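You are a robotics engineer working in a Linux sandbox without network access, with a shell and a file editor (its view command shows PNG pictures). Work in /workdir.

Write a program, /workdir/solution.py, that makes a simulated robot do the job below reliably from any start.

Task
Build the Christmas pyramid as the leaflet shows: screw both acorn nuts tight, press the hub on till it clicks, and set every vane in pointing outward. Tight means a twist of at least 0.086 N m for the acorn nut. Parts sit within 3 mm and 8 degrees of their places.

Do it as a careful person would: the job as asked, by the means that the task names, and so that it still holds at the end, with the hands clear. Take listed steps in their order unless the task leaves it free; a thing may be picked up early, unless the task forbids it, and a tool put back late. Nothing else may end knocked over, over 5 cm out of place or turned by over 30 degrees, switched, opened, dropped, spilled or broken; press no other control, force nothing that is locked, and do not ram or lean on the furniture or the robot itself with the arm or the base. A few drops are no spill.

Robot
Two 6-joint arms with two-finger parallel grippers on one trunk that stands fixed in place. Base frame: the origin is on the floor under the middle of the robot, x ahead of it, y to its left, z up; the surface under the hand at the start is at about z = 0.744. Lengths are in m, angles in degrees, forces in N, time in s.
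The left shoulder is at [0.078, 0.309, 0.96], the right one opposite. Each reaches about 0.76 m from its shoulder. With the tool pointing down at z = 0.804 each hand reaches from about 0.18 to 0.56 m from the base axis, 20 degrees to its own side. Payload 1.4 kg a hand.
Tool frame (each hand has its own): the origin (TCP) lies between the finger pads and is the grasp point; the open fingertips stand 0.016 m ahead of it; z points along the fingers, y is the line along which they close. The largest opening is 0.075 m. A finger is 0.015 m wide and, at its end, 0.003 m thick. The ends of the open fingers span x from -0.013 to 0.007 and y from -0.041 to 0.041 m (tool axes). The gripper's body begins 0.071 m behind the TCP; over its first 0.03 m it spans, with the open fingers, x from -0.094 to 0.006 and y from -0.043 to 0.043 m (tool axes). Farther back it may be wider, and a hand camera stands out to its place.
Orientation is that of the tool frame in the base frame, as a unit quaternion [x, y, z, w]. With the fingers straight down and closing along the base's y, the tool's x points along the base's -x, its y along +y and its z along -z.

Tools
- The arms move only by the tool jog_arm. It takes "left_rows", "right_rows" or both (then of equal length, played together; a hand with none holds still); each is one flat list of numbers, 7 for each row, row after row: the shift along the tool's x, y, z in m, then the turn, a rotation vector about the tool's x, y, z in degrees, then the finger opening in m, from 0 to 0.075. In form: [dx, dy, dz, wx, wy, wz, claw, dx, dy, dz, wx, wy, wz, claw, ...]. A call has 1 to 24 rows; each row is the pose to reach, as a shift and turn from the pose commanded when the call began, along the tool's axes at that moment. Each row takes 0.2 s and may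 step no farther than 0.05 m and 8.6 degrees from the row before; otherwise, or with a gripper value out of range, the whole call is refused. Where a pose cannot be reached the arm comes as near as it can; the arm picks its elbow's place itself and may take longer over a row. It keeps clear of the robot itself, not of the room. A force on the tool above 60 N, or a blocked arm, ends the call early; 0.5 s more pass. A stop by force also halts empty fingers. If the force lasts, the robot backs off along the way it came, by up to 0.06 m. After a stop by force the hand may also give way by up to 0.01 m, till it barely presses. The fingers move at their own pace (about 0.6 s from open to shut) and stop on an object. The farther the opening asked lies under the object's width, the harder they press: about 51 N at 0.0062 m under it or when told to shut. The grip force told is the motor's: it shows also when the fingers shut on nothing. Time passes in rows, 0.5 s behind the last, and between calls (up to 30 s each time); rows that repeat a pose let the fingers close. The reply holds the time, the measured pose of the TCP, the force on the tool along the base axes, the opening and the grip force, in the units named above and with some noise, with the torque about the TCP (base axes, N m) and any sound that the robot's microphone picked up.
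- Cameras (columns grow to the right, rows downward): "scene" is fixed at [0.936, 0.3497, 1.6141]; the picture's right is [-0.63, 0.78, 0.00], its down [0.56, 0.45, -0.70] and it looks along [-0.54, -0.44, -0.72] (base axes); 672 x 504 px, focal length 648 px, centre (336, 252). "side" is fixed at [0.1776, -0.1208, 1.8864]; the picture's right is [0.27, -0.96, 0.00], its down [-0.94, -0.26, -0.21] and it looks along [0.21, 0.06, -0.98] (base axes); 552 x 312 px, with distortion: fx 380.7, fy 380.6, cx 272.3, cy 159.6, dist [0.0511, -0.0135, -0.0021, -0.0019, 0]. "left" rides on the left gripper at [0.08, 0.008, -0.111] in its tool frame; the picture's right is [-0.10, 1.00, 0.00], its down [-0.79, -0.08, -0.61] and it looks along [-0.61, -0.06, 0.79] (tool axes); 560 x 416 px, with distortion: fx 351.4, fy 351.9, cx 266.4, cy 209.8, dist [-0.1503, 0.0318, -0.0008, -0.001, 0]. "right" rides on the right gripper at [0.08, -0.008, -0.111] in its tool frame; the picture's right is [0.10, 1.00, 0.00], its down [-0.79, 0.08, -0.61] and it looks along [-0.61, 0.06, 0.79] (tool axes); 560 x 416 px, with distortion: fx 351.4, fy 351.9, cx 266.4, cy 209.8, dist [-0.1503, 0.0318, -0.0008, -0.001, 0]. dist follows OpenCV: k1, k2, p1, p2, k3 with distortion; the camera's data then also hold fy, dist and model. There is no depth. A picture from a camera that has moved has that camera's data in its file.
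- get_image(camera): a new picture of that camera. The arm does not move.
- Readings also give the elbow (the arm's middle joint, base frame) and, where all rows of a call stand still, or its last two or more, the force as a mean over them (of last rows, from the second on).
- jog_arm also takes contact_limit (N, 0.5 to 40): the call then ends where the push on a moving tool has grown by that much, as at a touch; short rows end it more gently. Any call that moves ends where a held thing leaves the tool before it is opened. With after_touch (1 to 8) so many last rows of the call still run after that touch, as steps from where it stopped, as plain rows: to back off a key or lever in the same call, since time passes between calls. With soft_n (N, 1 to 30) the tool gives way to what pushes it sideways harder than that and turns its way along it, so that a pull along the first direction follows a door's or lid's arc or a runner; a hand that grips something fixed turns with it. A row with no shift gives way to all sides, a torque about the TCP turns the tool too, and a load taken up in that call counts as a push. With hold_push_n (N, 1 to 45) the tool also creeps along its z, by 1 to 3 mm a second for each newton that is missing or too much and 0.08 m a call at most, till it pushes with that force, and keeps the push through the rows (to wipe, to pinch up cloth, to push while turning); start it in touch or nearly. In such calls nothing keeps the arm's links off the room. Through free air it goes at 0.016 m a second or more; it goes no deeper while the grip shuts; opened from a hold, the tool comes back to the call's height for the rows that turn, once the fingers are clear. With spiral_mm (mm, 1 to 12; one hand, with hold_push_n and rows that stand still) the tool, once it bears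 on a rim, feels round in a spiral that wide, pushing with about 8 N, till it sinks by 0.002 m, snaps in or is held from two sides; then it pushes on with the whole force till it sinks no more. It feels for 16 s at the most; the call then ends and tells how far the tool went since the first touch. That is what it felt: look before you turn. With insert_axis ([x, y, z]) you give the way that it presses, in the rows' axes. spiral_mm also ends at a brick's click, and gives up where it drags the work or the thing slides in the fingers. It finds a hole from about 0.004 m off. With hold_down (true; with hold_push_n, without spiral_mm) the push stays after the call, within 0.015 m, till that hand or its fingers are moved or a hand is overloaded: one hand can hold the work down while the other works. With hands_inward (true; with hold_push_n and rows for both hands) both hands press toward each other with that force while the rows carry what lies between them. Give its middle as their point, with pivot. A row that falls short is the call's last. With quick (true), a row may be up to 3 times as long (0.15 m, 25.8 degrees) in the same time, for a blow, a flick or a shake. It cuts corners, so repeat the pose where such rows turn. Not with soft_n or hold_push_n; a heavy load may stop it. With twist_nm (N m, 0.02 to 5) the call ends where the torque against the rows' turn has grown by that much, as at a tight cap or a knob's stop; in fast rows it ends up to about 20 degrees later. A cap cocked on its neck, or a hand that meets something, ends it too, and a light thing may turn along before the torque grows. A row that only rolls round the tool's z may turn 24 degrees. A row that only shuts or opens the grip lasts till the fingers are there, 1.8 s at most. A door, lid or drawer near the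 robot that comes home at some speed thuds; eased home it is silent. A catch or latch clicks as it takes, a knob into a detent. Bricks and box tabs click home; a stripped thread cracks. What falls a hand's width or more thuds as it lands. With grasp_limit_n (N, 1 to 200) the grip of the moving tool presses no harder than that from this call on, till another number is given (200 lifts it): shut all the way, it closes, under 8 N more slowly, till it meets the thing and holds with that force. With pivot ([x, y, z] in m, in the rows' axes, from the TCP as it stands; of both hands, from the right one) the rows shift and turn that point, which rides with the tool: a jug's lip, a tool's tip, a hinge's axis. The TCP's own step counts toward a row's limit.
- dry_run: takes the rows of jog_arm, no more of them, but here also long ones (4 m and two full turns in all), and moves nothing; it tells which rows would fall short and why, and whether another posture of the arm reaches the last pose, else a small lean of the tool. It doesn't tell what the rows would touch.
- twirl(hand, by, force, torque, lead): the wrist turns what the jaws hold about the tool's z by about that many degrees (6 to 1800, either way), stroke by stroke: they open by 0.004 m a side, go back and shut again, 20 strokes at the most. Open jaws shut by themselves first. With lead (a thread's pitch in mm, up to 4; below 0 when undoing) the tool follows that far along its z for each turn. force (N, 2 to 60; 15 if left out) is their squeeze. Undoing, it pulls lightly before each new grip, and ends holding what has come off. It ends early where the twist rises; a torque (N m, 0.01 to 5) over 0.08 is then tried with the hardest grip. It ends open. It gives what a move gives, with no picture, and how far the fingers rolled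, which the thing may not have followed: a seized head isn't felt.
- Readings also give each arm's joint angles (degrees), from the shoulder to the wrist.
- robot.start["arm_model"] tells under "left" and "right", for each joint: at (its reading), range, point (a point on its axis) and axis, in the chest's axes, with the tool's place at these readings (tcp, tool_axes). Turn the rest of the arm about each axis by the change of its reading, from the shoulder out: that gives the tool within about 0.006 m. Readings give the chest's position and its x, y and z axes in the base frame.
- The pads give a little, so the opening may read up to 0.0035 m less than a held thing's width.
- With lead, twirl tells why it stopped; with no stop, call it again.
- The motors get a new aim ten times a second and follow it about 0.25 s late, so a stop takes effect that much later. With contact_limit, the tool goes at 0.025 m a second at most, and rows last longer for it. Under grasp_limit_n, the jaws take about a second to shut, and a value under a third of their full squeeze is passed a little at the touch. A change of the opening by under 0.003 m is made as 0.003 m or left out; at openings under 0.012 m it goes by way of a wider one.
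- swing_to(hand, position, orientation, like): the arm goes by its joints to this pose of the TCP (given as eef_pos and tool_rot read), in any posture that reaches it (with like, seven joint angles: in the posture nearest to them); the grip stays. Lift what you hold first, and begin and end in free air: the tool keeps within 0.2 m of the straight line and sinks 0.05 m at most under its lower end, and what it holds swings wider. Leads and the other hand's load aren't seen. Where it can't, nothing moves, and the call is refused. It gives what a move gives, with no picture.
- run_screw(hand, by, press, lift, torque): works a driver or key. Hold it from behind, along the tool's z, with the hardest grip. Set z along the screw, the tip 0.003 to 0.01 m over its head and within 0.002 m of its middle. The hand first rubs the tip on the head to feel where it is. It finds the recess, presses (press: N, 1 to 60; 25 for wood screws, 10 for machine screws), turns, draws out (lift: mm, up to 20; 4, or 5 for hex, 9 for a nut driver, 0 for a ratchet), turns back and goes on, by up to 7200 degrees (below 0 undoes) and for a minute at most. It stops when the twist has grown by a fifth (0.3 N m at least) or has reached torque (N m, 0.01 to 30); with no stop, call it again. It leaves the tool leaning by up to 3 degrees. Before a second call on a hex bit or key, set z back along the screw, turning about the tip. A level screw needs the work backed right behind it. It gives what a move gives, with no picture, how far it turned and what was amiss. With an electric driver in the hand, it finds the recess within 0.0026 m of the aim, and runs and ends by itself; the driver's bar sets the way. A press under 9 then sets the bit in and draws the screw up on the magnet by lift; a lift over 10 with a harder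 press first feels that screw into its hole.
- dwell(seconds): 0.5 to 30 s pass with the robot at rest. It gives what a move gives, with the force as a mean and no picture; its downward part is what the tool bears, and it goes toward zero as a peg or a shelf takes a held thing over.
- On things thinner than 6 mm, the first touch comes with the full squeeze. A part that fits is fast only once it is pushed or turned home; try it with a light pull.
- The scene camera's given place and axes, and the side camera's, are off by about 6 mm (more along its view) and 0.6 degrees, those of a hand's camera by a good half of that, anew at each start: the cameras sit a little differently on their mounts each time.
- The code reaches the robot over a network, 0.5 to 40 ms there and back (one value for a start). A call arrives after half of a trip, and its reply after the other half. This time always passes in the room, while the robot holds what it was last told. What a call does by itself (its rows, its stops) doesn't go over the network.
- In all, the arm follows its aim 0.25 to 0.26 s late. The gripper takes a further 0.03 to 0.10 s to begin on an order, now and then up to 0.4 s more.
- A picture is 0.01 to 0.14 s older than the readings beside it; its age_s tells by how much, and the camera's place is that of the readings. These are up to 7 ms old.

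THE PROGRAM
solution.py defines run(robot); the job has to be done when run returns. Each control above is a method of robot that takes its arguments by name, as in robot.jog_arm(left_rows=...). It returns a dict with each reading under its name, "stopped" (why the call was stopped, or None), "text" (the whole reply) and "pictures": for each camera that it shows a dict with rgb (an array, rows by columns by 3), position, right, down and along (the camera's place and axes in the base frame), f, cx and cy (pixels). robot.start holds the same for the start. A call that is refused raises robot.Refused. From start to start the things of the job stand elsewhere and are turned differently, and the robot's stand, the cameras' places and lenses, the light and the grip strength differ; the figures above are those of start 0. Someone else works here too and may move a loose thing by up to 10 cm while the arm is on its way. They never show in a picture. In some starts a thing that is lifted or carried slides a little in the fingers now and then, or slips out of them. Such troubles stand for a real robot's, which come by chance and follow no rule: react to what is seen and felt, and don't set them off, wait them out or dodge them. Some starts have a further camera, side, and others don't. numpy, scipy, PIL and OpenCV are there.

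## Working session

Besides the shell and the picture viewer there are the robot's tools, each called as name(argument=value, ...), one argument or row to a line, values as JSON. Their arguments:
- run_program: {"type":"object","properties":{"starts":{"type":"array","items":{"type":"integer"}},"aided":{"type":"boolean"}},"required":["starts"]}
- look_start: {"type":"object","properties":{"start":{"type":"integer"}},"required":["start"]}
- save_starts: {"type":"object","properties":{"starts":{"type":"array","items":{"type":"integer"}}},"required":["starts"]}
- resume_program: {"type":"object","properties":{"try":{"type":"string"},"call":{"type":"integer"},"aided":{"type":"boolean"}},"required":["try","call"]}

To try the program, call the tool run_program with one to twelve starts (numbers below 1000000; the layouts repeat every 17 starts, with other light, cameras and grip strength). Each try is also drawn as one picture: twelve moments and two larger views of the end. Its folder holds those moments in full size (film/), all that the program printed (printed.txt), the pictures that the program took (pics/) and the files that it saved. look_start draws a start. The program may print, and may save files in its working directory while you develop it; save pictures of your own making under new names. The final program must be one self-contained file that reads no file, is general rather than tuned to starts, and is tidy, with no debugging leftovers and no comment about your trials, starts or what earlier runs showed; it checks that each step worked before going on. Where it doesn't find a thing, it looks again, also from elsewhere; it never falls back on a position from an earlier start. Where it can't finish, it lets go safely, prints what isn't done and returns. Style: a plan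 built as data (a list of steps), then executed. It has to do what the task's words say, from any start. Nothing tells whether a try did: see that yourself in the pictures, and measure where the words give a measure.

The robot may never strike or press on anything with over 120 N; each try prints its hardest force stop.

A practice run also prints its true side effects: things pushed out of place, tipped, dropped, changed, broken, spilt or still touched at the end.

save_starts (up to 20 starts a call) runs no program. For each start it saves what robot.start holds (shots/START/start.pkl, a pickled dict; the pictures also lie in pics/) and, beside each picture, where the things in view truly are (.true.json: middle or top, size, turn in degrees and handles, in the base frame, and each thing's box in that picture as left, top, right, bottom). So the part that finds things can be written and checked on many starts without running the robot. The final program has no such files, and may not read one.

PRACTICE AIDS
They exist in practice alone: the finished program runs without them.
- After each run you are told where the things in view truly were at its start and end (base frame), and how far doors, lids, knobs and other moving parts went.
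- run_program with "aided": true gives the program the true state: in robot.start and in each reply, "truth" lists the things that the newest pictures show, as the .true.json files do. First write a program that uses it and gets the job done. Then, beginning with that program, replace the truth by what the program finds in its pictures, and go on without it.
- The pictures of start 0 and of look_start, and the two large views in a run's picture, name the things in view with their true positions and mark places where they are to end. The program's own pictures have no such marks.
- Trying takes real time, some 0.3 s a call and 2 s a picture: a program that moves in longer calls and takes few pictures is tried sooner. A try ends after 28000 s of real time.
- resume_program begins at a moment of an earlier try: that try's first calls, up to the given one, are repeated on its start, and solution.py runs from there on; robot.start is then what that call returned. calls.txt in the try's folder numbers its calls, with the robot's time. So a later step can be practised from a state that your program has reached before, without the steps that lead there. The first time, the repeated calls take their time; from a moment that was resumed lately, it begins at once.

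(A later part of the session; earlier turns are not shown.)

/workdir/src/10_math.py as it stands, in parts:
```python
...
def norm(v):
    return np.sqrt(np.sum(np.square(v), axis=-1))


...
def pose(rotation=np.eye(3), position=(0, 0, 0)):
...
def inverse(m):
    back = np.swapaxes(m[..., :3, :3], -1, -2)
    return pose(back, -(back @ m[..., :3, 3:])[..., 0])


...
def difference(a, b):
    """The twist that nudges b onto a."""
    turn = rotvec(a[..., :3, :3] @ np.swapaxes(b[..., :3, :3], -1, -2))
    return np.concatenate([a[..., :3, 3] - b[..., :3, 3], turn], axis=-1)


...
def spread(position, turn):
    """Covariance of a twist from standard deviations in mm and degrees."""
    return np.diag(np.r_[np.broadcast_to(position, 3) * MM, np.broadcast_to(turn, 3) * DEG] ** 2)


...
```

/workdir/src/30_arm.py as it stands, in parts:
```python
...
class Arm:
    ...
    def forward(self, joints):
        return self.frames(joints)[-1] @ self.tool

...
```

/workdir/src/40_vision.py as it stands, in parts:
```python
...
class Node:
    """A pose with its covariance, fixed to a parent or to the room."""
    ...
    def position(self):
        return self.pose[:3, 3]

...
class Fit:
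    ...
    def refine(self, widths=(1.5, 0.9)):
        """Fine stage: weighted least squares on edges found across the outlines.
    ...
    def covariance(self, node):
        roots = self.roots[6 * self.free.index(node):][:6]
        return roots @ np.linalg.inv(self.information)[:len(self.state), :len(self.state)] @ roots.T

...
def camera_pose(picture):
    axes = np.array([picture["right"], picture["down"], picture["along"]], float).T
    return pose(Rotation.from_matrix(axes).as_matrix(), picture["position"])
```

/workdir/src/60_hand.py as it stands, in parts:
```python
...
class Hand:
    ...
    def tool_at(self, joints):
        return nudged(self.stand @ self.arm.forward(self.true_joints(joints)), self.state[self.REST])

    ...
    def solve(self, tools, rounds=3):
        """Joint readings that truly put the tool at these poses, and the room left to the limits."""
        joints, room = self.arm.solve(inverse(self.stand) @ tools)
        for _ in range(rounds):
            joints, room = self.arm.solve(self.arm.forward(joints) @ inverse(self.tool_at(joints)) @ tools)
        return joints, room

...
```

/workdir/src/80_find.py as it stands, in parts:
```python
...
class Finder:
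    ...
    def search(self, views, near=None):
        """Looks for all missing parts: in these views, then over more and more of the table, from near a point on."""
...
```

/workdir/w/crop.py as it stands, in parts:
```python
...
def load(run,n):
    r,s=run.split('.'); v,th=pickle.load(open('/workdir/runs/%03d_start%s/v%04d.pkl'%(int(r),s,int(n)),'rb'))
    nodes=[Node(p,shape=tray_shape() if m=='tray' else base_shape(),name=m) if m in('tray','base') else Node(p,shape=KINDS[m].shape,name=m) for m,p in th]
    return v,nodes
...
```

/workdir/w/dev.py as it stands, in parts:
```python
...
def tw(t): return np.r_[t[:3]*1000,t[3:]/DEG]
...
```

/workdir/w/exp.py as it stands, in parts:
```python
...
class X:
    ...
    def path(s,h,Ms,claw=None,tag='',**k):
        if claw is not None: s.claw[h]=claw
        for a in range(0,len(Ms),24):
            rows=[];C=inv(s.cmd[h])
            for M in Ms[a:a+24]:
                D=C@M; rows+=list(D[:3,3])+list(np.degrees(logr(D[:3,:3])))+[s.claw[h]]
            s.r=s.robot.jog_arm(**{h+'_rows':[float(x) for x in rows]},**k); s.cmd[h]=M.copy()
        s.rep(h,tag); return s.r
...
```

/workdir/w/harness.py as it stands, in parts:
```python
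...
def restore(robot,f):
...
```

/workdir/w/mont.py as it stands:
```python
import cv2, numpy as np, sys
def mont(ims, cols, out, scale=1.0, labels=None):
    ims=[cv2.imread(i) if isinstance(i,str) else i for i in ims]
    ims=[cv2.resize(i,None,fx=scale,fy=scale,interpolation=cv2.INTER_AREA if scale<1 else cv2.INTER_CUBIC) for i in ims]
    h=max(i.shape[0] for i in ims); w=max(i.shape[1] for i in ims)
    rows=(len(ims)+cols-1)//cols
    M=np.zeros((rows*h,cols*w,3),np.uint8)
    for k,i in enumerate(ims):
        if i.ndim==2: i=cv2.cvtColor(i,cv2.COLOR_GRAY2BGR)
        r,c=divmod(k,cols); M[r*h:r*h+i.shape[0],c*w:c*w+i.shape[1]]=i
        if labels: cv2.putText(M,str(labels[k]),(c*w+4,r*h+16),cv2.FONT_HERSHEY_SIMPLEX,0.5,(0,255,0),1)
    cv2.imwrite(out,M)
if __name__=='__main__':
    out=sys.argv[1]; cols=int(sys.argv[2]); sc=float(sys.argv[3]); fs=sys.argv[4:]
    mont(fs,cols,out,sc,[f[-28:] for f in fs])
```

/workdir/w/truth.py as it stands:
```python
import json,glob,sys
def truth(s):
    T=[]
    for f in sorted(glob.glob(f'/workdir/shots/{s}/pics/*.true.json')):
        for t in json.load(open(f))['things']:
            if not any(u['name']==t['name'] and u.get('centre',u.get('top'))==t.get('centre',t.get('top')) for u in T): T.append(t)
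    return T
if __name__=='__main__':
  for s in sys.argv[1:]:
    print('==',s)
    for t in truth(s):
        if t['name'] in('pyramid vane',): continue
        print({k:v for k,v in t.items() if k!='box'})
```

View /workdir/w/a.png

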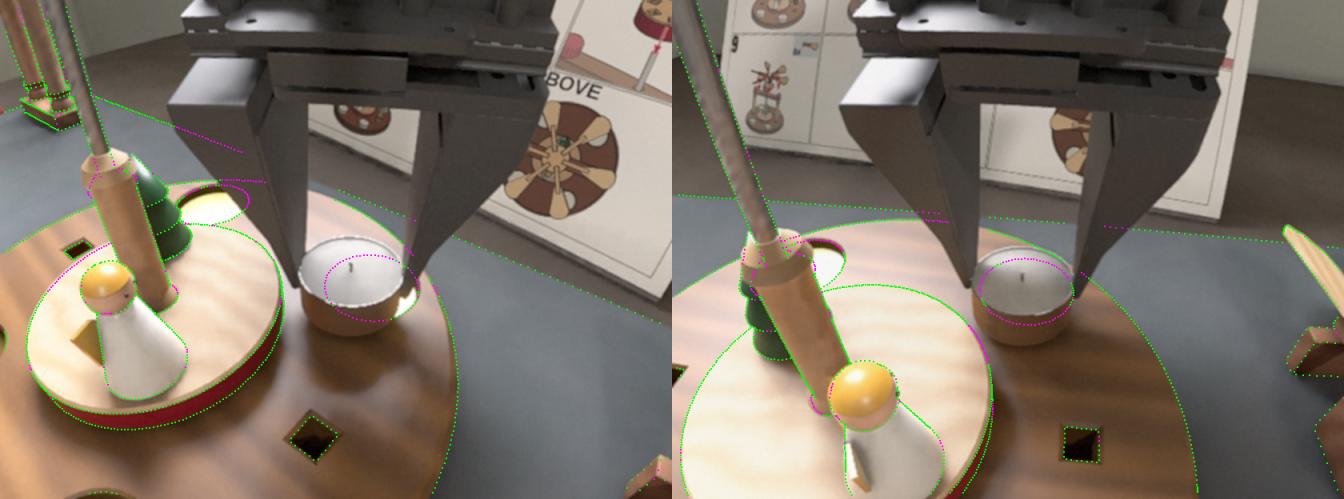

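```bash
cd /workdir && cat src/30_arm.py; ls runs/042_start77/pics | sed -n 50,60p; cat runs/042_start77/pics/*164*right.json 2>/dev/null | head -50
```

```text
# ---------------------------------------------------------------------------
# The arm: a turning foot, three joints in one plane, and a two-joint wrist.
# ---------------------------------------------------------------------------

class Arm:
    """Forward and inverse kinematics from robot.start["arm_model"]."""

    def __init__(self, start, side):
        model, self.side = start["arm_model"][side], side
        chest = pose(np.array(start["chest axes"]).T, start["chest position"])
        self.moving = [k for k, (low, high) in enumerate(model["range"]) if high > low]
        self.at = np.radians(model["at"])[self.moving]
        self.limits = np.radians(model["range"])[self.moving]
        self.points = apply(chest, np.array(model["point"])[self.moving])
        self.axes = unit(np.array(model["axis"])[self.moving] @ chest[:3, :3].T)
        self.crosses = [np.cross(np.eye(3), axis) for axis in self.axes]
        self.tool = chest @ pose(Rotation.from_matrix(np.array(model["tool_axes"]).T).as_matrix(), model["tcp"])
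        self.foot = self.points[0]
        wrist = self.points[5] + self.axes[5] * (self.axes[5] @ (self.points[4] - self.points[5]))
        self.wrist = apply(inverse(self.tool), wrist)
        outward = np.cross(self.axes[1], Z)
        self.bearing = heading(outward)
        chain = np.vstack([self.points[1:4], wrist]) - self.foot
        flat = chain @ outward + 1j * chain[:, 2]
        self.shoulder, self.links = flat[0], np.diff(flat)
        bulge = flat[1] + self.links[1] * 0.16 * np.exp(76j * DEG)
        self.bones = [(0, self.foot), (1, self.points[1]), (2, self.points[2]),
                      (2, self.foot + bulge.real * outward + bulge.imag * Z), (3, self.points[3]), (3, wrist),
                      (3, wrist + 0.072 * self.axes[4] * np.sign(self.axes[4] @ outward))]
        self.limits[2, 0] = self.at[2] + np.angle(self.links[1] / self.links[0]) + 8 * DEG

    def frames(self, joints):
        """How each link has moved from the model's posture."""
        moved, result = np.eye(4), []
        for k in range(6):
            angle, cross = (joints[..., k] - self.at[k])[..., None, None], self.crosses[k]
            turn = np.eye(3) + np.sin(angle) * cross + (1 - np.cos(angle)) * (cross @ cross)
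            moved = moved @ pose(turn, self.points[k] - turn @ self.points[k])
            result.append(moved)
        return result

    def forward(self, joints):
        return self.frames(joints)[-1] @ self.tool

    def skeleton(self, joints):
        """Foot, shoulder, elbow, both ends of the forearm, the wrist's centre and the motor that juts out from it."""
        frames = self.frames(joints)
        return np.stack([apply(frames[link], point) for link, point in self.bones], axis=-2)

    def jacobian(self, joints):
        frames = self.frames(joints)
        axes = np.array([frame[:3, :3] @ axis for frame, axis in zip(frames, self.axes)])
        points = np.array([apply(frame, point) for frame, point in zip(frames, self.points)])
        return np.hstack([np.cross(axes, (frames[5] @ self.tool)[:3, 3] - points), axes]).T

    def solve(self, tools):
        """Joint angles for tool poses, and the angle left to the nearest limit (below 0: out of reach)."""
        wrist = apply(tools, self.wrist) - self.foot
        outward = unit(wrist * [1, 1, 0])
        across = np.cross(Z, outward)
        ahead = tools[..., :3, 2]
        last = np.sum(ahead * outward, axis=-1) + 1j * ahead[..., 2]
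        last = last / np.maximum(np.abs(last), 1e-9) * abs(self.links[2])
        span = np.sum(wrist * outward, axis=-1) + 1j * wrist[..., 2] - last - self.shoulder
        upper, fore = np.abs(self.links[:2])
        cosine = (np.abs(span) ** 2 - upper ** 2 - fore ** 2) / (2 * upper * fore)
        bend = np.exp(-1j * np.arccos(np.clip(cosine, -1, 1)))
        first = span / (upper + fore * bend)
        pitch = [-np.angle(now / then) for now, then in zip((first, first * bend, last), self.links)]
        sway = np.arcsin(np.clip(np.sum(ahead * across, axis=-1), -1, 1)) - np.arcsin(self.tool[:3, 2] @ self.axes[1])
        sway = sway * np.sign(np.cross(self.axes[4], self.tool[:3, 2]) @ self.axes[1])
        turn = wrapped(heading(outward) - self.bearing) * self.axes[0, 2]
        joints = self.at + np.stack([turn, pitch[0], pitch[1] - pitch[0], pitch[2] - pitch[1], sway, 0 * sway], axis=-1)
        rest = inverse(self.forward(joints)) @ tools
        roll = heading(rest[..., :3, 0]) * np.sign(self.axes[5] @ self.tool[:3, 2])
        joints[..., 5] = wrapped(joints[..., 5] + roll)
        room = np.minimum(joints - self.limits[:, 0], self.limits[:, 1] - joints).min(axis=-1)
        return joints, np.where(cosine > 1, np.minimum(room, 0) + 1 - cosine, room)

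    def read(self, reply):
        """Joint angles, from their own coarse readings and the finer reading of the tool's place."""
        joints = np.radians(reply[self.side + "_joint angles"])[self.moving]
        tool = pose(Rotation.from_quat(reply[self.side + "_tool_rot"]).as_matrix(), reply[self.side + "_eef_pos"])
        slope = self.jacobian(joints)
        mixed = slope @ slope.T + spread(0.08, 0.07) / (0.035 * DEG) ** 2
        return joints + slope.T @ np.linalg.solve(mixed, difference(tool, self.forward(joints)))
087_left.png
088_right.json
088_right.png
098_left.json
098_left.png
099_right.json
099_right.png
102_left.json
102_left.png
103_right.json
103_right.png
```

```bash
cd /workdir/w && export OMP_NUM_THREADS=1 OPENBLAS_NUM_THREADS=1 && cat > t65.py <<'E'
from harness import *
import glob
for f in['042_start77/ck_149.pkl','042_start74/'+sorted(os.path.basename(x) for x in glob.glob('/workdir/runs/042_start74/ck_1[0-9][0-9][0-9].pkl'))[-1]]:
  b,_=restore(None,f)
  for h in b.hands:
    s=h.state; print(f,h.side,'off',s[h.OFFSET]/DEG,'sag',s[h.SAG]/DEG,'foot',tw(s[h.FOOT]),'mount',tw(s[h.MOUNT]),'rest',tw(s[h.REST]))
  print(h.arm.limits/DEG, b.kit.position, b.base.position)
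b,_=restore(None,'042_start77/ck_149.pkl'); h=b.hands[1]
import glob
for j in sorted(glob.glob('/workdir/runs/042_start77/pics/1[3-9]*right.json')):
    d=json.load(open(j)); T=camera_pose(d)@inverse(h.mount); q,room=h.arm.solve(T)
    n=int(os.path.basename(j)[:3]); print(n,np.round(q/DEG),round(room/DEG),np.round(T[:3,3]/MM), np.round(h.tool_at(q)[:3,3]/MM),d.get('age_s'))
for n in(138,145,149,154,164,169,174,188):
    v,P=pickle.load(open(f'/workdir/runs/042_start77/v{n:04d}.pkl','rb')); print(n,np.round((v.camera.pose@inverse(h.eye))[:3,3]/MM))
E
python t65.py
```

```text
042_start77/ck_149.pkl left off [ 0.    0.17 -0.45  3.23  0.68 -2.34] sag [0.   2.07 0.06 6.14 3.94 0.  ] foot [10.74 -4.7  -3.8  -0.24 -0.76  0.17] mount [-4.02 -2.01 -2.71 -0.07 -0.23 -0.01] rest [ 1.22  1.15  0.09 -0.1  -0.11  0.1 ]
042_start77/ck_149.pkl right off [ 0.    0.08  0.19  4.8  -0.55 -1.63] sag [0.   0.78 0.98 3.91 6.44 0.  ] foot [21.13 -3.03 -5.82  0.58 -0.84  0.1 ] mount [ 5.61 -0.38 -4.93  0.02  0.03 -0.13] rest [ 0.76  1.55 -1.07  0.02  0.22 -0.12]
[[-148.    173.  ]
 [ -88.    118.  ]
 [  21.77  175.  ]
 [ -88.     88.  ]
 [   2.    178.  ]
 [-118.    118.  ]] [ 0.55 -0.19  0.76] [ 0.55 -0.19  0.76]
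042_start74/ck_1467.pkl left off [ 0.    0.18 -0.1   1.52  0.68 -1.85] sag [0.   1.12 0.95 2.75 9.42 0.  ] foot [-3.04  3.44 -1.63  0.05 -0.79 -0.58] mount [-4.52 -2.59  5.77  0.05 -0.15  0.13] rest [ 0.72  0.65  0.78  0.02 -0.06 -0.03]
042_start74/ck_1467.pkl right off [ 0.    0.17  0.19 -0.93 -0.78  1.93] sag [0.   0.7  0.2  3.55 6.49 0.  ] foot [-15.65   2.57   0.53  -0.03  -0.61  -0.56] mount [-3.79 -3.    1.84 -0.05 -0.27  0.05] rest [ 2.19 -0.25 -1.56 -0.26  0.17 -0.06]
[[-148.    173.  ]
 [ -88.    118.  ]
 [  21.78  175.  ]
 [ -88.     88.  ]
 [   2.    178.  ]
 [-118.    118.  ]] [ 0.52 -0.02  0.76] [ 0.52 -0.02  0.76]
130 [ -3.  41.  61.  67.  66. -68.] 21 [ 536. -295.  927.] [ 536. -293.  921.] 0.015
154 [ 36.  37.  80.  47. 102.  52.] 41 [436. -24. 869.] [436. -38. 862.] 0.023
156 [ 30.  48.  60.  63.  87. -32.] 25 [471. -75. 874.] [473. -87. 871.] 0.045
159 [23. 51. 65. 60. 83. 87.] 28 [483. -49. 839.] [482. -57. 836.] 0.039
170 [ 4. 49. 71. 56. 85. 88.] 30 [ 531. -210.  831.] [ 530. -210.  827.] 0.017
177 [ 3. 44. 84. 42. 84. 87.] 31 [ 528. -215.  814.] [ 526. -214.  808.] 0.034
181 [ 2. 40. 80. 52. 84. 87.] 31 [ 522. -220.  862.] [ 520. -219.  856.] 0.038
187 [ 37.  41.  86.  39.  79. -51.] 49 [422. -27. 817.] [426. -41. 811.] 0.03
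198 [  6.  67.  38.  57.  86. -18.] 16 [ 609. -244.  818.] [ 608. -246.  811.] 0.047
138 [ 529. -212.  827.]
145 [ 527. -214.  809.]
149 [ 520. -219.  856.]
154 [427. -44. 812.]
164 [ 607. -247.  805.]
169 [423. -34. 819.]
174 [369. -29. 845.]
188 [ 610. -244.  807.]
```

```bash
cd /workdir/w && export OMP_NUM_THREADS=1 OPENBLAS_NUM_THREADS=1 && ls ../runs/042_start77/pics | wc -l; ls ../runs/042_start74/pics | wc -l; ls ../runs/042_start77/v*.pkl | wc -l; cat > t66.py <<'E'
from harness import *
import glob,hashlib
from PIL import Image
for run in sys.argv[1:]:
    R='/workdir/runs/'+run
    cks=sorted(int(f.split('_')[-1][:-4]) for f in glob.glob(R+'/ck_*.pkl'))
    b,_=restore(None,f'{run}/ck_{cks[1]}.pkl'); th=[b.tray,b.base]+b.parts
    H={hashlib.md5(np.array(Image.open(f).convert('RGB')).tobytes()).hexdigest():f for f in glob.glob(R+'/pics/*t.png')}
    out=[]; base=None
    for f in sorted(glob.glob(R+'/v*.pkl')):
        v,P=pickle.load(open(f,'rb')); k=H.get(hashlib.md5(v.rgb.astype(np.uint8).tobytes()).hexdigest()); n=int(f[-8:-4])
        if k is None or n<cks[0]: continue
        h=b.hands['right' in k]; T=camera_pose(json.load(open(k[:-3]+'json')))@inverse(h.mount); q,room=h.arm.solve(T)
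        S={t.name:t.shape for t in th}; N=[Node(p,shape=S[nm],name=nm) for nm,p in P]
        if '77' in run:
            if n<160: base=N[1].pose; car=[x for x in N if x.name=='carousel'][0].pose
            else: N[1].local=base; [x for x in N if x.name=='carousel'][0].local=car
        c0=v.camera.pose; v.camera=Node(c0,spread(10,1.5))
        marks=[x for x in N if x.name in('tray','base','carousel','pillar','beam') and norm(x.middle-T[:3,3])>.05]
        ft=Fit([v],marks,[v.camera],N)
        if '77' in run and n>160: ft.search(300,20)
        ft.search(20,4).refine()
        if ft.quality>.55 and ft.count>200: out.append((n,h.side,q,v.camera.pose,ft.covariance(v.camera)))
    pickle.dump(out,open(f'cal_{run}.pkl','wb')); print(run,len(out))
E
(python t66.py 042_start77 042_start74 042_start81 &  python t66.py 042_start76 042_start86 042_start73; wait)
```

```text
212
642
98
042_start76 168
042_start86 157
042_start73 153
042_start77 88
042_start74 290
042_start81 149
```

```bash
cd /workdir/w && export OMP_NUM_THREADS=1 OPENBLAS_NUM_THREADS=1 && cat > t67.py <<'E'
from harness import *
from scipy.optimize import least_squares
import glob
for run in ['042_start77','042_start74','042_start76','042_start81','042_start86','042_start73']:
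    D=pickle.load(open(f'cal_{run}.pkl','rb')); R='/workdir/runs/'+run
    cks=sorted(int(f.split('_')[-1][:-4]) for f in glob.glob(R+'/ck_*.pkl')); b,_=restore(None,f'{run}/ck_{cks[1]}.pkl')
    for h in b.hands:
        d=[x for x in D if x[1]==h.side]; Q=np.array([x[2] for x in d]); C=np.array([x[3] for x in d])
        for tag,off,foot,gain in(('now',[.01,.6,.5,3,1.5,2.5],15,1e-4),('wide',[3,4,5,5,3,3],15,1e-4),('gain',[.01,.6,.5,3,1.5,2.5],15,.03),('both',[3,4,5,5,3,3],15,.03)):
            sig=np.r_[np.array(off)*DEG,np.array([.01,1,1,2.5,4,.01])*DEG,[foot*MM]*3,np.array([.7,.8,1.2])*DEG,[3.2*MM]*3,[.35*DEG]*3,[gain]*6]
            m=np.zeros(30); m[6:12]=np.array([0,1.3,.3,5.5,6.5,0])*DEG
            def raw(z):
                s=m+sig*z; h.state=np.r_[s[:24],np.zeros(6)]; h.slack=0*h.slack
                return difference(C,h.tool_at(Q+s[24:]*(Q-Q.mean(0)))@h.eye)/np.r_[[MM]*3,[.25*DEG]*3]
            f=lambda z:np.r_[raw(z).ravel()/1.5,z]
            r=least_squares(f,np.zeros(30)); e=raw(r.x); s=m+sig*r.x
            print(run[-2:],h.side[0],'%4s'%tag,len(d),'q3min %.0f'%(Q[:,2].min()/DEG),'rms',np.sqrt((e**2).mean(0)).round(1),'off',(s[:6]/DEG).round(1),'foot',tw(s[12:18]).round(0)[:3],'gain%',(s[24:]*100).round(1) if gain>1e-3 else '')
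E
python t67.py | sed -E 's/ +/ /g'
```

```text
77 l now 26 q3min 33 rms [1.6 1.2 0.6 0.3 0.4 0.7] off [-0. 0.4 -0.1 2.6 0.8 -2.2] foot [13. -2. 2.] gain% 
77 l wide 26 q3min 33 rms [1.5 1.2 0.6 0.3 0.4 0.7] off [-0.1 0.9 -0.3 2.6 0.8 -2.2] foot [12. -2. 3.] gain% 
77 l gain 26 q3min 33 rms [1.6 1. 0.6 0.3 0.4 0.8] off [-0. 0.6 -0.1 2.5 0.7 -2.2] foot [12. -2. 2.] gain% [-0.4 0.1 -0.2 -0. 0.1 -0. ]
77 l both 26 q3min 33 rms [1.5 1.1 0.6 0.3 0.4 0.8] off [-0.1 1.6 -0.6 2.4 0.7 -2.2] foot [11. -1. 4.] gain% [-0.6 0.2 -0. 0.1 -0.1 -0. ]
77 r now 62 q3min 36 rms [3.9 2.9 1.5 1.1 1.3 0.8] off [-0. -1.8 -1.4 6.5 -0.4 -2.3] foot [ 17. 0. -15.] gain% 
77 r wide 62 q3min 36 rms [3.8 2.9 1.6 1.1 1.4 0.8] off [-0.3 -2.8 -2.1 7.2 -0.5 -2.2] foot [ 17. 0. -19.] gain% 
77 r gain 62 q3min 36 rms [2.9 2. 1.5 0.9 1.6 1.5] off [-0. -0.2 -1.1 6.7 -0.6 -2.1] foot [ 18. -1. -25.] gain% [-1.9 -0.3 -3.6 -2.1 -0.3 -0.3]
77 r both 62 q3min 36 rms [2.8 2. 1.4 0.9 1.5 1.6] off [-0.1 -0. -2. 7.2 -0.6 -2.1] foot [ 17. -2. -26.] gain% [-2.1 0.1 -3.2 -1.9 -0.4 -0.3]
74 l now 164 q3min 25 rms [1. 1.2 0.7 0.4 1.2 0.8] off [ 0. 0. 0.1 1.8 0.8 -1.7] foot [-2. 4. -4.] gain% 
74 l wide 164 q3min 25 rms [1. 1.2 0.7 0.4 1.2 0.8] off [ 0.6 0. 0.1 1.8 0.8 -1.7] foot [-2. 4. -4.] gain% 
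74 l gain 164 q3min 25 rms [1. 1.1 0.7 0.4 1.2 0.8] off [ 0. 0.2 -0.1 1.9 0.7 -1.7] foot [-3. 4. -3.] gain% [-0.4 -0.2 0. -0.1 -0.7 0.1]
74 l both 164 q3min 25 rms [1. 1.1 0.7 0.4 1.2 0.8] off [ 0.6 0.3 -0.2 1.9 0.7 -1.7] foot [-3. 4. -3.] gain% [-0.4 -0.2 0. -0.1 -0.7 0.1]
74 r now 126 q3min 25 rms [0.9 0.9 1.1 0.3 0.4 0.5] off [-0. -0. 0. -0.5 -0.7 1.8] foot [-16. 3. -6.] gain% 
74 r wide 126 q3min 25 rms [0.9 0.9 1.1 0.3 0.4 0.5] off [-0.6 -0. 0. -0.5 -0.7 1.8] foot [-16. 3. -6.] gain% 
74 r gain 126 q3min 25 rms [0.9 0.9 1.1 0.3 0.4 0.5] off [-0. 0. -0. -0.5 -0.8 1.8] foot [-15. 3. -5.] gain% [0.2 0.4 0.2 0.2 0.1 0.1]
74 r both 126 q3min 25 rms [0.9 0.9 1.1 0.3 0.4 0.5] off [-0.5 0.1 -0.1 -0.5 -0.8 1.8] foot [-15. 3. -5.] gain% [0.2 0.4 0.2 0.2 0.1 0.1]
76 l now 78 q3min 35 rms [0.9 1.3 0.8 0.5 0.6 0.6] off [-0. 0.5 -0.1 -2.2 -0.7 -0.9] foot [-8. 3. -2.] gain% 
76 l wide 78 q3min 35 rms [0.9 1.3 0.8 0.5 0.6 0.6] off [-0.2 0.7 -0.2 -2.2 -0.7 -0.9] foot [-8. 3. -2.] gain% 
76 l gain 78 q3min 35 rms [0.9 1.3 0.8 0.5 0.6 0.6] off [-0. 0.6 -0.2 -2.3 -0.7 -0.9] foot [-9. 3. -1.] gain% [-0.3 -0.1 0.1 0.2 -0.1 -0.2]
76 l both 78 q3min 35 rms [0.9 1.3 0.8 0.5 0.6 0.6] off [-0.2 0.9 -0.4 -2.3 -0.7 -0.9] foot [-9. 3. -1.] gain% [-0.4 0. 0.2 0.2 -0.1 -0.2]
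76 r now 90 q3min 31 rms [1.2 1.5 1.1 0.9 0.6 0.9] off [ 0. 0.1 0.2 1. 0.6 -3.2] foot [ 7. 4. -5.] gain% 
76 r wide 90 q3min 31 rms [1.2 1.5 1.1 0.9 0.6 0.9] off [ 0.2 0.1 0.2 1. 0.6 -3.2] foot [ 7. 4. -5.] gain% 
76 r gain 90 q3min 31 rms [1.2 1.5 1.1 0.9 0.6 0.9] off [ 0. 0.3 0.1 1.1 0.6 -3.2] foot [ 7. 4. -6.] gain% [ 0.1 0.7 0.2 0. -0. 0. ]
76 r both 90 q3min 31 rms [1.2 1.5 1.1 0.9 0.6 0.9] off [ 0.2 0.4 0. 1.1 0.5 -3.2] foot [ 7. 4. -6.] gain% [ 0.1 0.7 0.2 0. -0. 0. ]
81 l now 66 q3min 23 rms [1. 1.1 1. 0.5 1.2 0.5] off [-0. 0. 0.2 -1.5 -0.3 -1.7] foot [-3. -6. -3.] gain% 
81 l wide 66 q3min 23 rms [1. 1.1 1. 0.5 1.2 0.5] off [-0.3 -0. 0.3 -1.6 -0.3 -1.7] foot [-3. -6. -3.] gain% 
81 l gain 66 q3min 23 rms [1. 1.1 1. 0.5 1.2 0.5] off [-0. 0.3 0.2 -1.7 -0.3 -1.7] foot [-3. -6. -3.] gain% [-0.2 0.3 0.2 0.5 -0.2 -0.1]
81 l both 66 q3min 23 rms [1. 1.1 1. 0.5 1.2 0.5] off [-0.3 0.3 0.3 -1.8 -0.3 -1.7] foot [-3. -6. -2.] gain% [-0.1 0.3 0.2 0.6 -0.2 -0.1]
81 r now 83 q3min 43 rms [2.2 1.3 0.9 0.6 0.8 0.8] off [-0. 0.3 -0.2 7.3 -1.7 1.2] foot [ 30. -11. -10.] gain% 
81 r wide 83 q3min 43 rms [2.2 1.3 0.9 0.6 0.8 0.8] off [-0.2 0.4 -0.4 7.4 -1.7 1.2] foot [ 30. -11. -10.] gain% 
81 r gain 83 q3min 43 rms [2.1 1.3 0.8 0.5 0.6 0.8] off [-0. 0.8 0.4 6.9 -1.6 1.1] foot [ 30. -9. -10.] gain% [-0.2 -0.2 -1.3 -0.3 0.1 -0. ]
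81 r both 83 q3min 43 rms [2.1 1.3 0.8 0.5 0.6 0.8] off [-0.3 1.1 0.4 6.8 -1.6 1.1] foot [ 30. -10. -9.] gain% [-0.2 -0. -1.3 -0.3 0. -0. ]
86 l now 76 q3min 30 rms [1.1 1.2 1. 0.4 0.6 0.7] off [0. 0.1 0.1 0.2 1.2 0.5] foot [ 5. 3. -1.] gain% 
86 l wide 76 q3min 30 rms [1.1 1.2 1. 0.4 0.6 0.7] off [0.3 0.1 0.1 0.1 1.2 0.5] foot [ 5. 3. -1.] gain% 
86 l gain 76 q3min 30 rms [1.1 1.1 1. 0.5 0.6 0.7] off [ 0. 0.3 -0. -0. 1.2 0.5] foot [ 5. 3. -0.] gain% [-0. 0.4 0.4 0.7 -0.1 0. ]
86 l both 76 q3min 30 rms [1.1 1.1 1. 0.5 0.6 0.7] off [ 0.3 0.4 -0. -0. 1.2 0.5] foot [ 5. 3. -0.] gain% [-0. 0.4 0.4 0.7 -0.1 0. ]
86 r now 81 q3min 37 rms [1. 1.2 0.7 0.5 0.6 0.7] off [ 0. -0.3 0.3 -0.7 1.3 2. ] foot [ 2. 3. -0.] gain% 
86 r wide 81 q3min 37 rms [1. 1.2 0.7 0.5 0.6 0.7] off [ 0.3 -0.4 0.4 -0.8 1.3 2. ] foot [ 2. 3. -0.] gain% 
86 r gain 81 q3min 37 rms [1. 1.2 0.6 0.5 0.6 0.7] off [ 0. -0. 0.2 -0.8 1.4 2. ] foot [2. 2. 0.] gain% [-0.1 0.6 0.4 0.6 -0.4 -0.1]
86 r both 81 q3min 37 rms [1. 1.2 0.6 0.5 0.6 0.7] off [ 0.4 -0.1 0.3 -0.9 1.4 2. ] foot [2. 2. 0.] gain% [-0.1 0.5 0.4 0.6 -0.4 -0.1]
73 l now 78 q3min 30 rms [0.8 1.2 0.6 0.7 0.6 0.7] off [ 0. -0.1 -0. -1.2 1.5 2.2] foot [-3. 1. 2.] gain% 
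73 l wide 78 q3min 30 rms [0.8 1.2 0.6 0.7 0.6 0.7] off [ 0.5 -0.1 -0.1 -1.2 1.5 2.2] foot [-3. 1. 2.] gain% 
73 l gain 78 q3min 30 rms [0.8 1.2 0.6 0.7 0.6 0.6] off [ 0. 0. -0.1 -1.2 1.5 2.1] foot [-3. 1. 1.] gain% [-0. 0.1 0.1 0.1 -0.4 -0.1]
73 l both 78 q3min 30 rms [0.8 1.2 0.6 0.7 0.6 0.6] off [ 0.5 0. -0.1 -1.2 1.5 2.2] foot [-3. 1. 1.] gain% [-0. 0.1 0.1 0.1 -0.4 -0.1]
73 r now 75 q3min 54 rms [0.7 0.8 0.7 0.4 0.4 0.6] off [ 0. 0. 0.2 2.8 0.7 -0.9] foot [12. 3. -1.] gain% 
73 r wide 75 q3min 54 rms [0.7 0.8 0.7 0.4 0.4 0.6] off [ 0. 0. 0.2 2.8 0.7 -0.9] foot [12. 3. -1.] gain% 
73 r gain 75 q3min 54 rms [0.7 0.7 0.7 0.4 0.4 0.6] off [ 0. 0.3 0.2 2.7 0.8 -0.9] foot [12. 3. -1.] gain% [-0.1 0.2 -0.1 0.1 -0.5 -0. ]
73 r both 75 q3min 54 rms [0.7 0.7 0.7 0.4 0.4 0.6] off [ 0. 0.3 0.3 2.7 0.8 -0.9] foot [12. 3. -1.] gain% [-0.1 0.2 -0.1 0.1 -0.5 -0. ]
```

```bash
cd /workdir/w && export OMP_NUM_THREADS=1 OPENBLAS_NUM_THREADS=1 && cat > t68.py <<'E'
from harness import *
from scipy.optimize import least_squares
import glob
for run in ['042_start77','042_start81']:
    D=pickle.load(open(f'cal_{run}.pkl','rb')); R='/workdir/runs/'+run
    cks=sorted(int(f.split('_')[-1][:-4]) for f in glob.glob(R+'/ck_*.pkl')); b,_=restore(None,f'{run}/ck_{cks[1]}.pkl')
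    h=b.hands[1]
    d=[x for x in D if x[1]==h.side]; Q=np.array([x[2] for x in d]); C=np.array([x[3] for x in d])
    sig=np.r_[np.array([.01,.6,.5,3,1.5,2.5])*DEG,np.array([.01,1,1,2.5,4,.01])*DEG,[15*MM]*3,np.array([.7,.8,1.2])*DEG,[3.2*MM]*3,[.35*DEG]*3]
    m=np.zeros(24); m[6:12]=np.array([0,1.3,.3,5.5,6.5,0])*DEG
    def raw(z):
        s=m+sig*z; h.state=np.r_[s[:24],np.zeros(6)]; h.slack=0*h.slack
        return difference(C,h.tool_at(Q)@h.eye)/np.r_[[MM]*3,[.25*DEG]*3]
    r=least_squares(lambda z:np.r_[raw(z).ravel()/1.,z],np.zeros(24),loss='cauchy'); e=raw(r.x); print(h.state[:6]/DEG,tw(h.state[12:18]))
    last=None
    for i in np.argsort(Q[:,2]):
        if last is not None and abs(Q[i]-last).max()<8*DEG: continue
        last=Q[i]
        if Q[i,2]>75*DEG and i%3: continue
        print(d[i][0],np.round(Q[i]/DEG).astype(int),'err',tw(difference(C[i]@inverse(h.eye),h.arm.forward(Q[i]))).round(0).astype(int),'res',e[i,:3].round(1),(e[i,3:]/4).round(1))
E
python t68.py | sed -E 's/ +/ /g'
```

```text
[ 0. -5.06 0.13 5.38 -0.78 -1.11] [ 26.33 -7.53 -18.46 0.46 -0.8 0.78]
188 [ 6 68 36 57 93 11] err [-19 0 -18 0 6 2] res [-18.1 1.3 -1.1] [-0.3 -0.1 -0. ]
164 [ 6 67 38 57 86 -18] err [-17 -3 -18 0 6 2] res [-16.1 -1.9 -0.4] [0. 0.3 0.1]
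333 [ 6 66 38 57 92 4] err [-18 -2 -17 0 6 2] res [-17.2 0. -0.3] [-0.2 0. -0.1]
272 [ 41 51 58 70 93 -28] err [ 4 -17 -5 -2 4 2] res [-0.5 0.2 -0.2] [-0. -0.2 0.1]
126 [ 30 48 60 63 87 -32] err [ 0 -14 -7 -2 4 2] res [-0.2 -0.3 1.9] [0.1 0.1 0.1]
176 [ 41 50 60 69 93 -28] err [ 5 -17 -5 -2 4 2] res [ 0.1 0.2 -0.4] [-0. -0.2 0.1]
93 [ -3 41 61 67 66 -68] err [ -3 -2 -11 1 5 2] res [-3.2 -3.7 0.1] [ 0.1 0.4 -0.3]
129 [23 51 65 60 83 87] err [-4 -8 -7 -1 4 2] res [-4.8 2.4 1.4] [ 0. -0.5 -0. ]
138 [ 4 49 71 56 85 88] err [-3 0 -7 1 4 1] res [-3.6 0.4 0.6] [ 0. -0.1 -0.5]
145 [ 3 44 84 42 84 87] err [-2 3 -8 1 4 2] res [-2.5 3.4 1.2] [-0.1 -0.1 -0.3]
193 [ 39 40 86 38 101 42] err [ 2 -19 -9 -3 4 2] res [ 1. -0.9 1.8] [-0.1 0.2 -0.1]
50 [ 30 43 97 -23 95 3] err [ 8 -12 -24 -3 4 2] res [ 3. -1.9 6.1] [-0.1 -1. -0.4]
[-0. -0.36 0.26 7.14 -1.67 0.97] [ 32.07 -8.64 -10.51 0.39 -1.15 -0.49]
366 [ 37 47 43 80 78 -81] err [ -1 -28 -13 -4 7 -1] res [-5.9 0.1 -0.6] [-0.3 0.3 -0.2]
732 [ 28 38 48 79 105 57] err [ -3 -22 -11 -2 7 -1] res [-4.8 -0.1 -0.3] [-0.1 0.3 -0.3]
390 [ 37 48 48 74 78 -81] err [ -2 -28 -12 -4 7 -1] res [-7.7 0.8 -0.5] [-0.2 0.2 -0.1]
690 [30 40 50 70 91 0] err [ -2 -24 -12 -2 7 -1] res [-4.6 -0.6 -0. ] [-0. 0.4 -0.4]
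759 [ 32 37 50 78 79 -58] err [ -3 -23 -13 -3 7 -1] res [-5.7 1.6 -1.7] [ 0.1 0.3 -0.1]
439 [ 37 47 50 72 77 -81] err [ -2 -28 -12 -4 7 -2] res [-8. -0. -0.1] [-0.2 0.1 -0.2]
745 [ 33 38 51 76 80 -57] err [ -1 -25 -13 -3 7 -1] res [-4.6 0.1 -1.8] [ 0. 0.3 -0.3]
706 [29 36 53 69 91 -1] err [ -1 -23 -13 -2 7 -1] res [-3.5 -0.1 -0.3] [-0. 0.2 -0.2]
719 [ 27 37 54 75 104 57] err [ -1 -22 -11 -2 7 -1] res [-2.9 -0.4 -0.4] [-0.1 0.2 -0.3]
317 [ 32 36 59 73 86 -55] err [ 2 -23 -9 -3 7 -1] res [-0.1 2.2 -0.2] [0. 0.5 0.1]
702 [29 37 60 61 91 -1] err [ 0 -23 -11 -2 7 -1] res [-3.5 -0.5 1.3] [-0. -0.1 -0.1]
755 [ 33 36 60 69 79 -57] err [ 1 -25 -12 -3 7 -1] res [-2.9 -0.3 -0.7] [ 0.2 -0.1 -0.1]
104 [ 31 30 69 66 103 51] err [ 5 -22 -9 -2 7 -1] res [1.1 0.7 1.6] [0.2 0. 0.1]
112 [ 29 29 72 62 83 -40] err [ 2 -20 -11 -2 7 -1] res [-0.4 2.8 -0.4] [-0. -0.1 0.3]
165 [15 48 72 52 92 85] err [ -5 -18 -10 0 7 -2] res [-7.2 -2.1 -2.2] [-0.3 0. -0.2]
763 [ 44 25 73 69 121 71] err [ 8 -27 -13 -3 6 -1] res [ 0.2 0.3 -0.4] [-0. -0.2 0.2]
161 [15 51 74 47 92 84] err [ -5 -17 -8 0 7 -1] res [-7.1 -1.6 0.3] [-0.1 0. -0.2]
331 [ 32 36 74 59 86 -55] err [ 4 -24 -8 -3 7 -1] res [0.7 0.5 1.8] [-0.1 -0.1 0.1]
152 [14 48 75 50 92 84] err [ -4 -18 -8 0 7 -2] res [-6.4 -2. -0.1] [-0.3 -0. -0.2]
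648 [ 18 22 76 72 86 108] err [ 4 -16 -11 -1 7 -1] res [ 0.2 1.5 -0.4] [0. 0. 0.4]
495 [ 23 26 78 70 84 -91] err [ 2 -20 -9 -1 7 -1] res [ 0.5 -0.4 0.2] [ 0.1 -0.1 0. ]
672 [ 42 23 83 64 98 -108] err [ 9 -26 -13 -4 6 -1] res [1.6 3.1 1.2] [-0.4 0. 0.4]
593 [51 44 85 16 96 7] err [ 13 -32 -19 -5 6 -1] res [0.2 0.2 2.3] [ 0.1 -0.2 -0.1]
612 [ 28 12 95 38 84 -15] err [ 2 -20 -17 -2 7 0] res [-1.4 0.9 0.7] [ 0.1 -0.2 0.2]
355 [ 6 3 108 42 50 -56] err [ 2 -12 -12 1 7 -1] res [-1.2 -0.3 0.8] [-0. -0.1 -0.3]
710 [ -8 24 109 26 90 -7] err [ 1 1 -13 3 7 -1] res [ 0. 1.3 -0.7] [-0.1 0. 0.3]
177 [ 2 21 118 13 51 -54] err [ 3 -9 -13 2 8 -1] res [ 0.3 -1.1 1. ] [-0. -0.1 0. ]
773 [-24 19 118 42 96 -23] err [ 7 11 -3 5 5 -1] res [-0.2 2.8 0.1] [-0.2 0. 0.1]
625 [ 6 17 123 41 91 8] err [ 3 -7 -1 1 7 -1] res [-0.5 0.8 -0.8] [-0.1 0. 0.2]
305 [ 31 -21 133 36 94 9] err [ 5 -21 -17 -2 7 -1] res [ 1.5 -0. -0.3] [ 0.2 0.2 -0.1]
```

```bash
cd /workdir/w && export OMP_NUM_THREADS=1 OPENBLAS_NUM_THREADS=1 && cat > t69.py <<'E'
from harness import *
import glob
for R in sorted(glob.glob('/workdir/runs/03[0-8]_start*')):
    cks=sorted(int(f.split('_')[-1][:-4]) for f in glob.glob(R+'/ck_*.pkl'))
    if len(cks)<12 or not glob.glob(R+'/v*.pkl'): continue
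    try: b,_=restore(None,f'{os.path.basename(R)}/ck_{cks[-1]}.pkl')
    except Exception as e: continue
    print(os.path.basename(R),np.round(b.base.position[:2]/MM),*['| j4 %.1f j5 %.1f foot %s'%(h.state[3]/DEG,h.state[4]/DEG,np.round(h.state[12:15]/MM)) for h in b.hands])
E
python t69.py | sed -E 's/ +/ /g'
```

```text
031_start34 [ 438. -176.] | j4 -0.1 j5 0.2 foot [ 1. -5. 3.] | j4 4.2 j5 1.4 foot [16. -9. -1.]
031_start35 [449. -81.] | j4 0.1 j5 1.1 foot [4. 4. 0.] | j4 -0.7 j5 1.2 foot [2. 3. 3.]
031_start36 [463. 50.] | j4 0.7 j5 -1.9 foot [10. 4. 0.] | j4 -4.3 j5 -1.9 foot [-17. -0. 3.]
031_start37 [ 478. -112.] | j4 1.3 j5 -0.5 foot [13. -2. 5.] | j4 -0.2 j5 1.3 foot [3. 0. 7.]
031_start39 [388. -18.] | j4 -1.1 j5 1.5 foot [-1. -3. 6.] | j4 3.3 j5 0.8 foot [17. -1. 3.]
031_start40 [536. -21.] | j4 1.8 j5 0.7 foot [ 9. 4. -5.] | j4 -1.3 j5 -0.9 foot [-3. 2. -2.]
031_start42 [546. -95.] | j4 -2.0 j5 -0.8 foot [-1. -1. -3.] | j4 0.8 j5 0.5 foot [10. 0. -2.]
031_start43 [ 542. -193.] | j4 2.8 j5 0.4 foot [13. -7. -2.] | j4 4.6 j5 -0.5 foot [17. -4. -1.]
031_start44 [474. 19.] | j4 2.0 j5 2.2 foot [ 5. -2. -1.] | j4 -3.4 j5 -1.4 foot [-15. -5. 7.]
031_start46 [370. 6.] | j4 2.0 j5 -0.3 foot [ 5. -1. -1.] | j4 -1.9 j5 0.0 foot [-16. 0. 0.]
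034_start34 [ 438. -174.] | j4 0.3 j5 0.3 foot [-1. -6. 2.] | j4 4.5 j5 1.4 foot [14. -9. -2.]
034_start35 [446. -84.] | j4 0.3 j5 1.2 foot [ 3. 3. -1.] | j4 -0.4 j5 1.4 foot [ 1. 3. -0.]
034_start36 [451. 44.] | j4 0.7 j5 -1.8 foot [10. 4. -0.] | j4 -4.3 j5 -1.9 foot [-15. 0. 2.]
034_start37 [424. -53.] | j4 1.7 j5 -0.4 foot [11. -2. 3.] | j4 0.4 j5 1.1 foot [ 5. -2. 3.]
034_start39 [391. -19.] | j4 -1.3 j5 1.5 foot [-1. -4. 6.] | j4 3.0 j5 0.7 foot [17. -2. 2.]
034_start40 [529. -19.] | j4 1.5 j5 0.7 foot [10. 4. -6.] | j4 -0.9 j5 -0.8 foot [-3. 3. -2.]
034_start42 [547. -92.] | j4 -2.4 j5 -0.6 foot [-3. -2. -2.] | j4 0.8 j5 0.5 foot [11. -1. -4.]
034_start43 [ 568. -189.] | j4 3.2 j5 0.7 foot [ 9. -10. -4.] | j4 6.0 j5 -0.4 foot [ 21. -7. -13.]
034_start44 [475. 19.] | j4 2.0 j5 2.1 foot [ 4. -3. 0.] | j4 -3.0 j5 -1.2 foot [-12. -5. 4.]
034_start46 [399. -0.] | j4 2.5 j5 -0.3 foot [ 6. -3. -4.] | j4 -2.2 j5 0.0 foot [-14. -1. -1.]
034_start47 [ 456. -104.] | j4 -1.2 j5 -0.4 foot [-4. -4. -4.] | j4 8.1 j5 -1.5 foot [ 26. -6. -13.]
034_start48 [364. -67.] | j4 2.6 j5 -0.5 foot [ 4. -6. -3.] | j4 5.2 j5 1.4 foot [18. -3. -0.]
038_start51 [ 444. -166.] | j4 0.5 j5 0.3 foot [ 5. 4. -2.] | j4 4.2 j5 1.4 foot [18. 1. -3.]
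038_start53 [461. 52.] | j4 0.8 j5 -1.8 foot [8. 3. 1.] | j4 -4.7 j5 -2.0 foot [-16. -0. 5.]
038_start54 [419. -51.] | j4 1.7 j5 -0.5 foot [6. 0. 2.] | j4 0.4 j5 1.1 foot [-1. 1. 3.]
038_start55 [ 509. -116.] | j4 -1.8 j5 -1.5 foot [-2. 2. 1.] | j4 -1.0 j5 -0.5 foot [ 1. -1. 1.]
038_start56 [395. -30.] | j4 -1.3 j5 1.4 foot [-7. -5. 0.] | j4 2.8 j5 0.7 foot [13. -4. -3.]
038_start58 [ 473. -199.] | j4 -0.4 j5 0.9 foot [ 1. -3. -3.] | j4 1.7 j5 -2.9 foot [ 9. -4. -4.]
038_start61 [474. 15.] | j4 2.1 j5 2.1 foot [ 1. -3. -3.] | j4 -3.1 j5 -1.3 foot [-19. -6. 4.]
038_start62 [391. -15.] | j4 -2.6 j5 1.9 foot [-7. -0. 1.] | j4 -0.2 j5 1.3 foot [0. 2. 1.]
038_start63 [369. 1.] | j4 2.8 j5 -0.3 foot [13. -0. -0.] | j4 -3.1 j5 -0.1 foot [-12. 4. 8.]
038_start65 [367. -66.] | j4 2.4 j5 -0.6 foot [ 7. -6. 3.] | j4 6.0 j5 1.5 foot [21. -3. 1.]
038_start66 [476. -5.] | j4 -5.2 j5 -0.4 foot [-20. 2. 7.] | j4 -1.9 j5 -0.2 foot [-8. -2. 3.]
038_start67 [411. -2.] | j4 -0.9 j5 0.3 foot [5. 3. 3.] | j4 -1.9 j5 -0.4 foot [5. 2. 5.]
```

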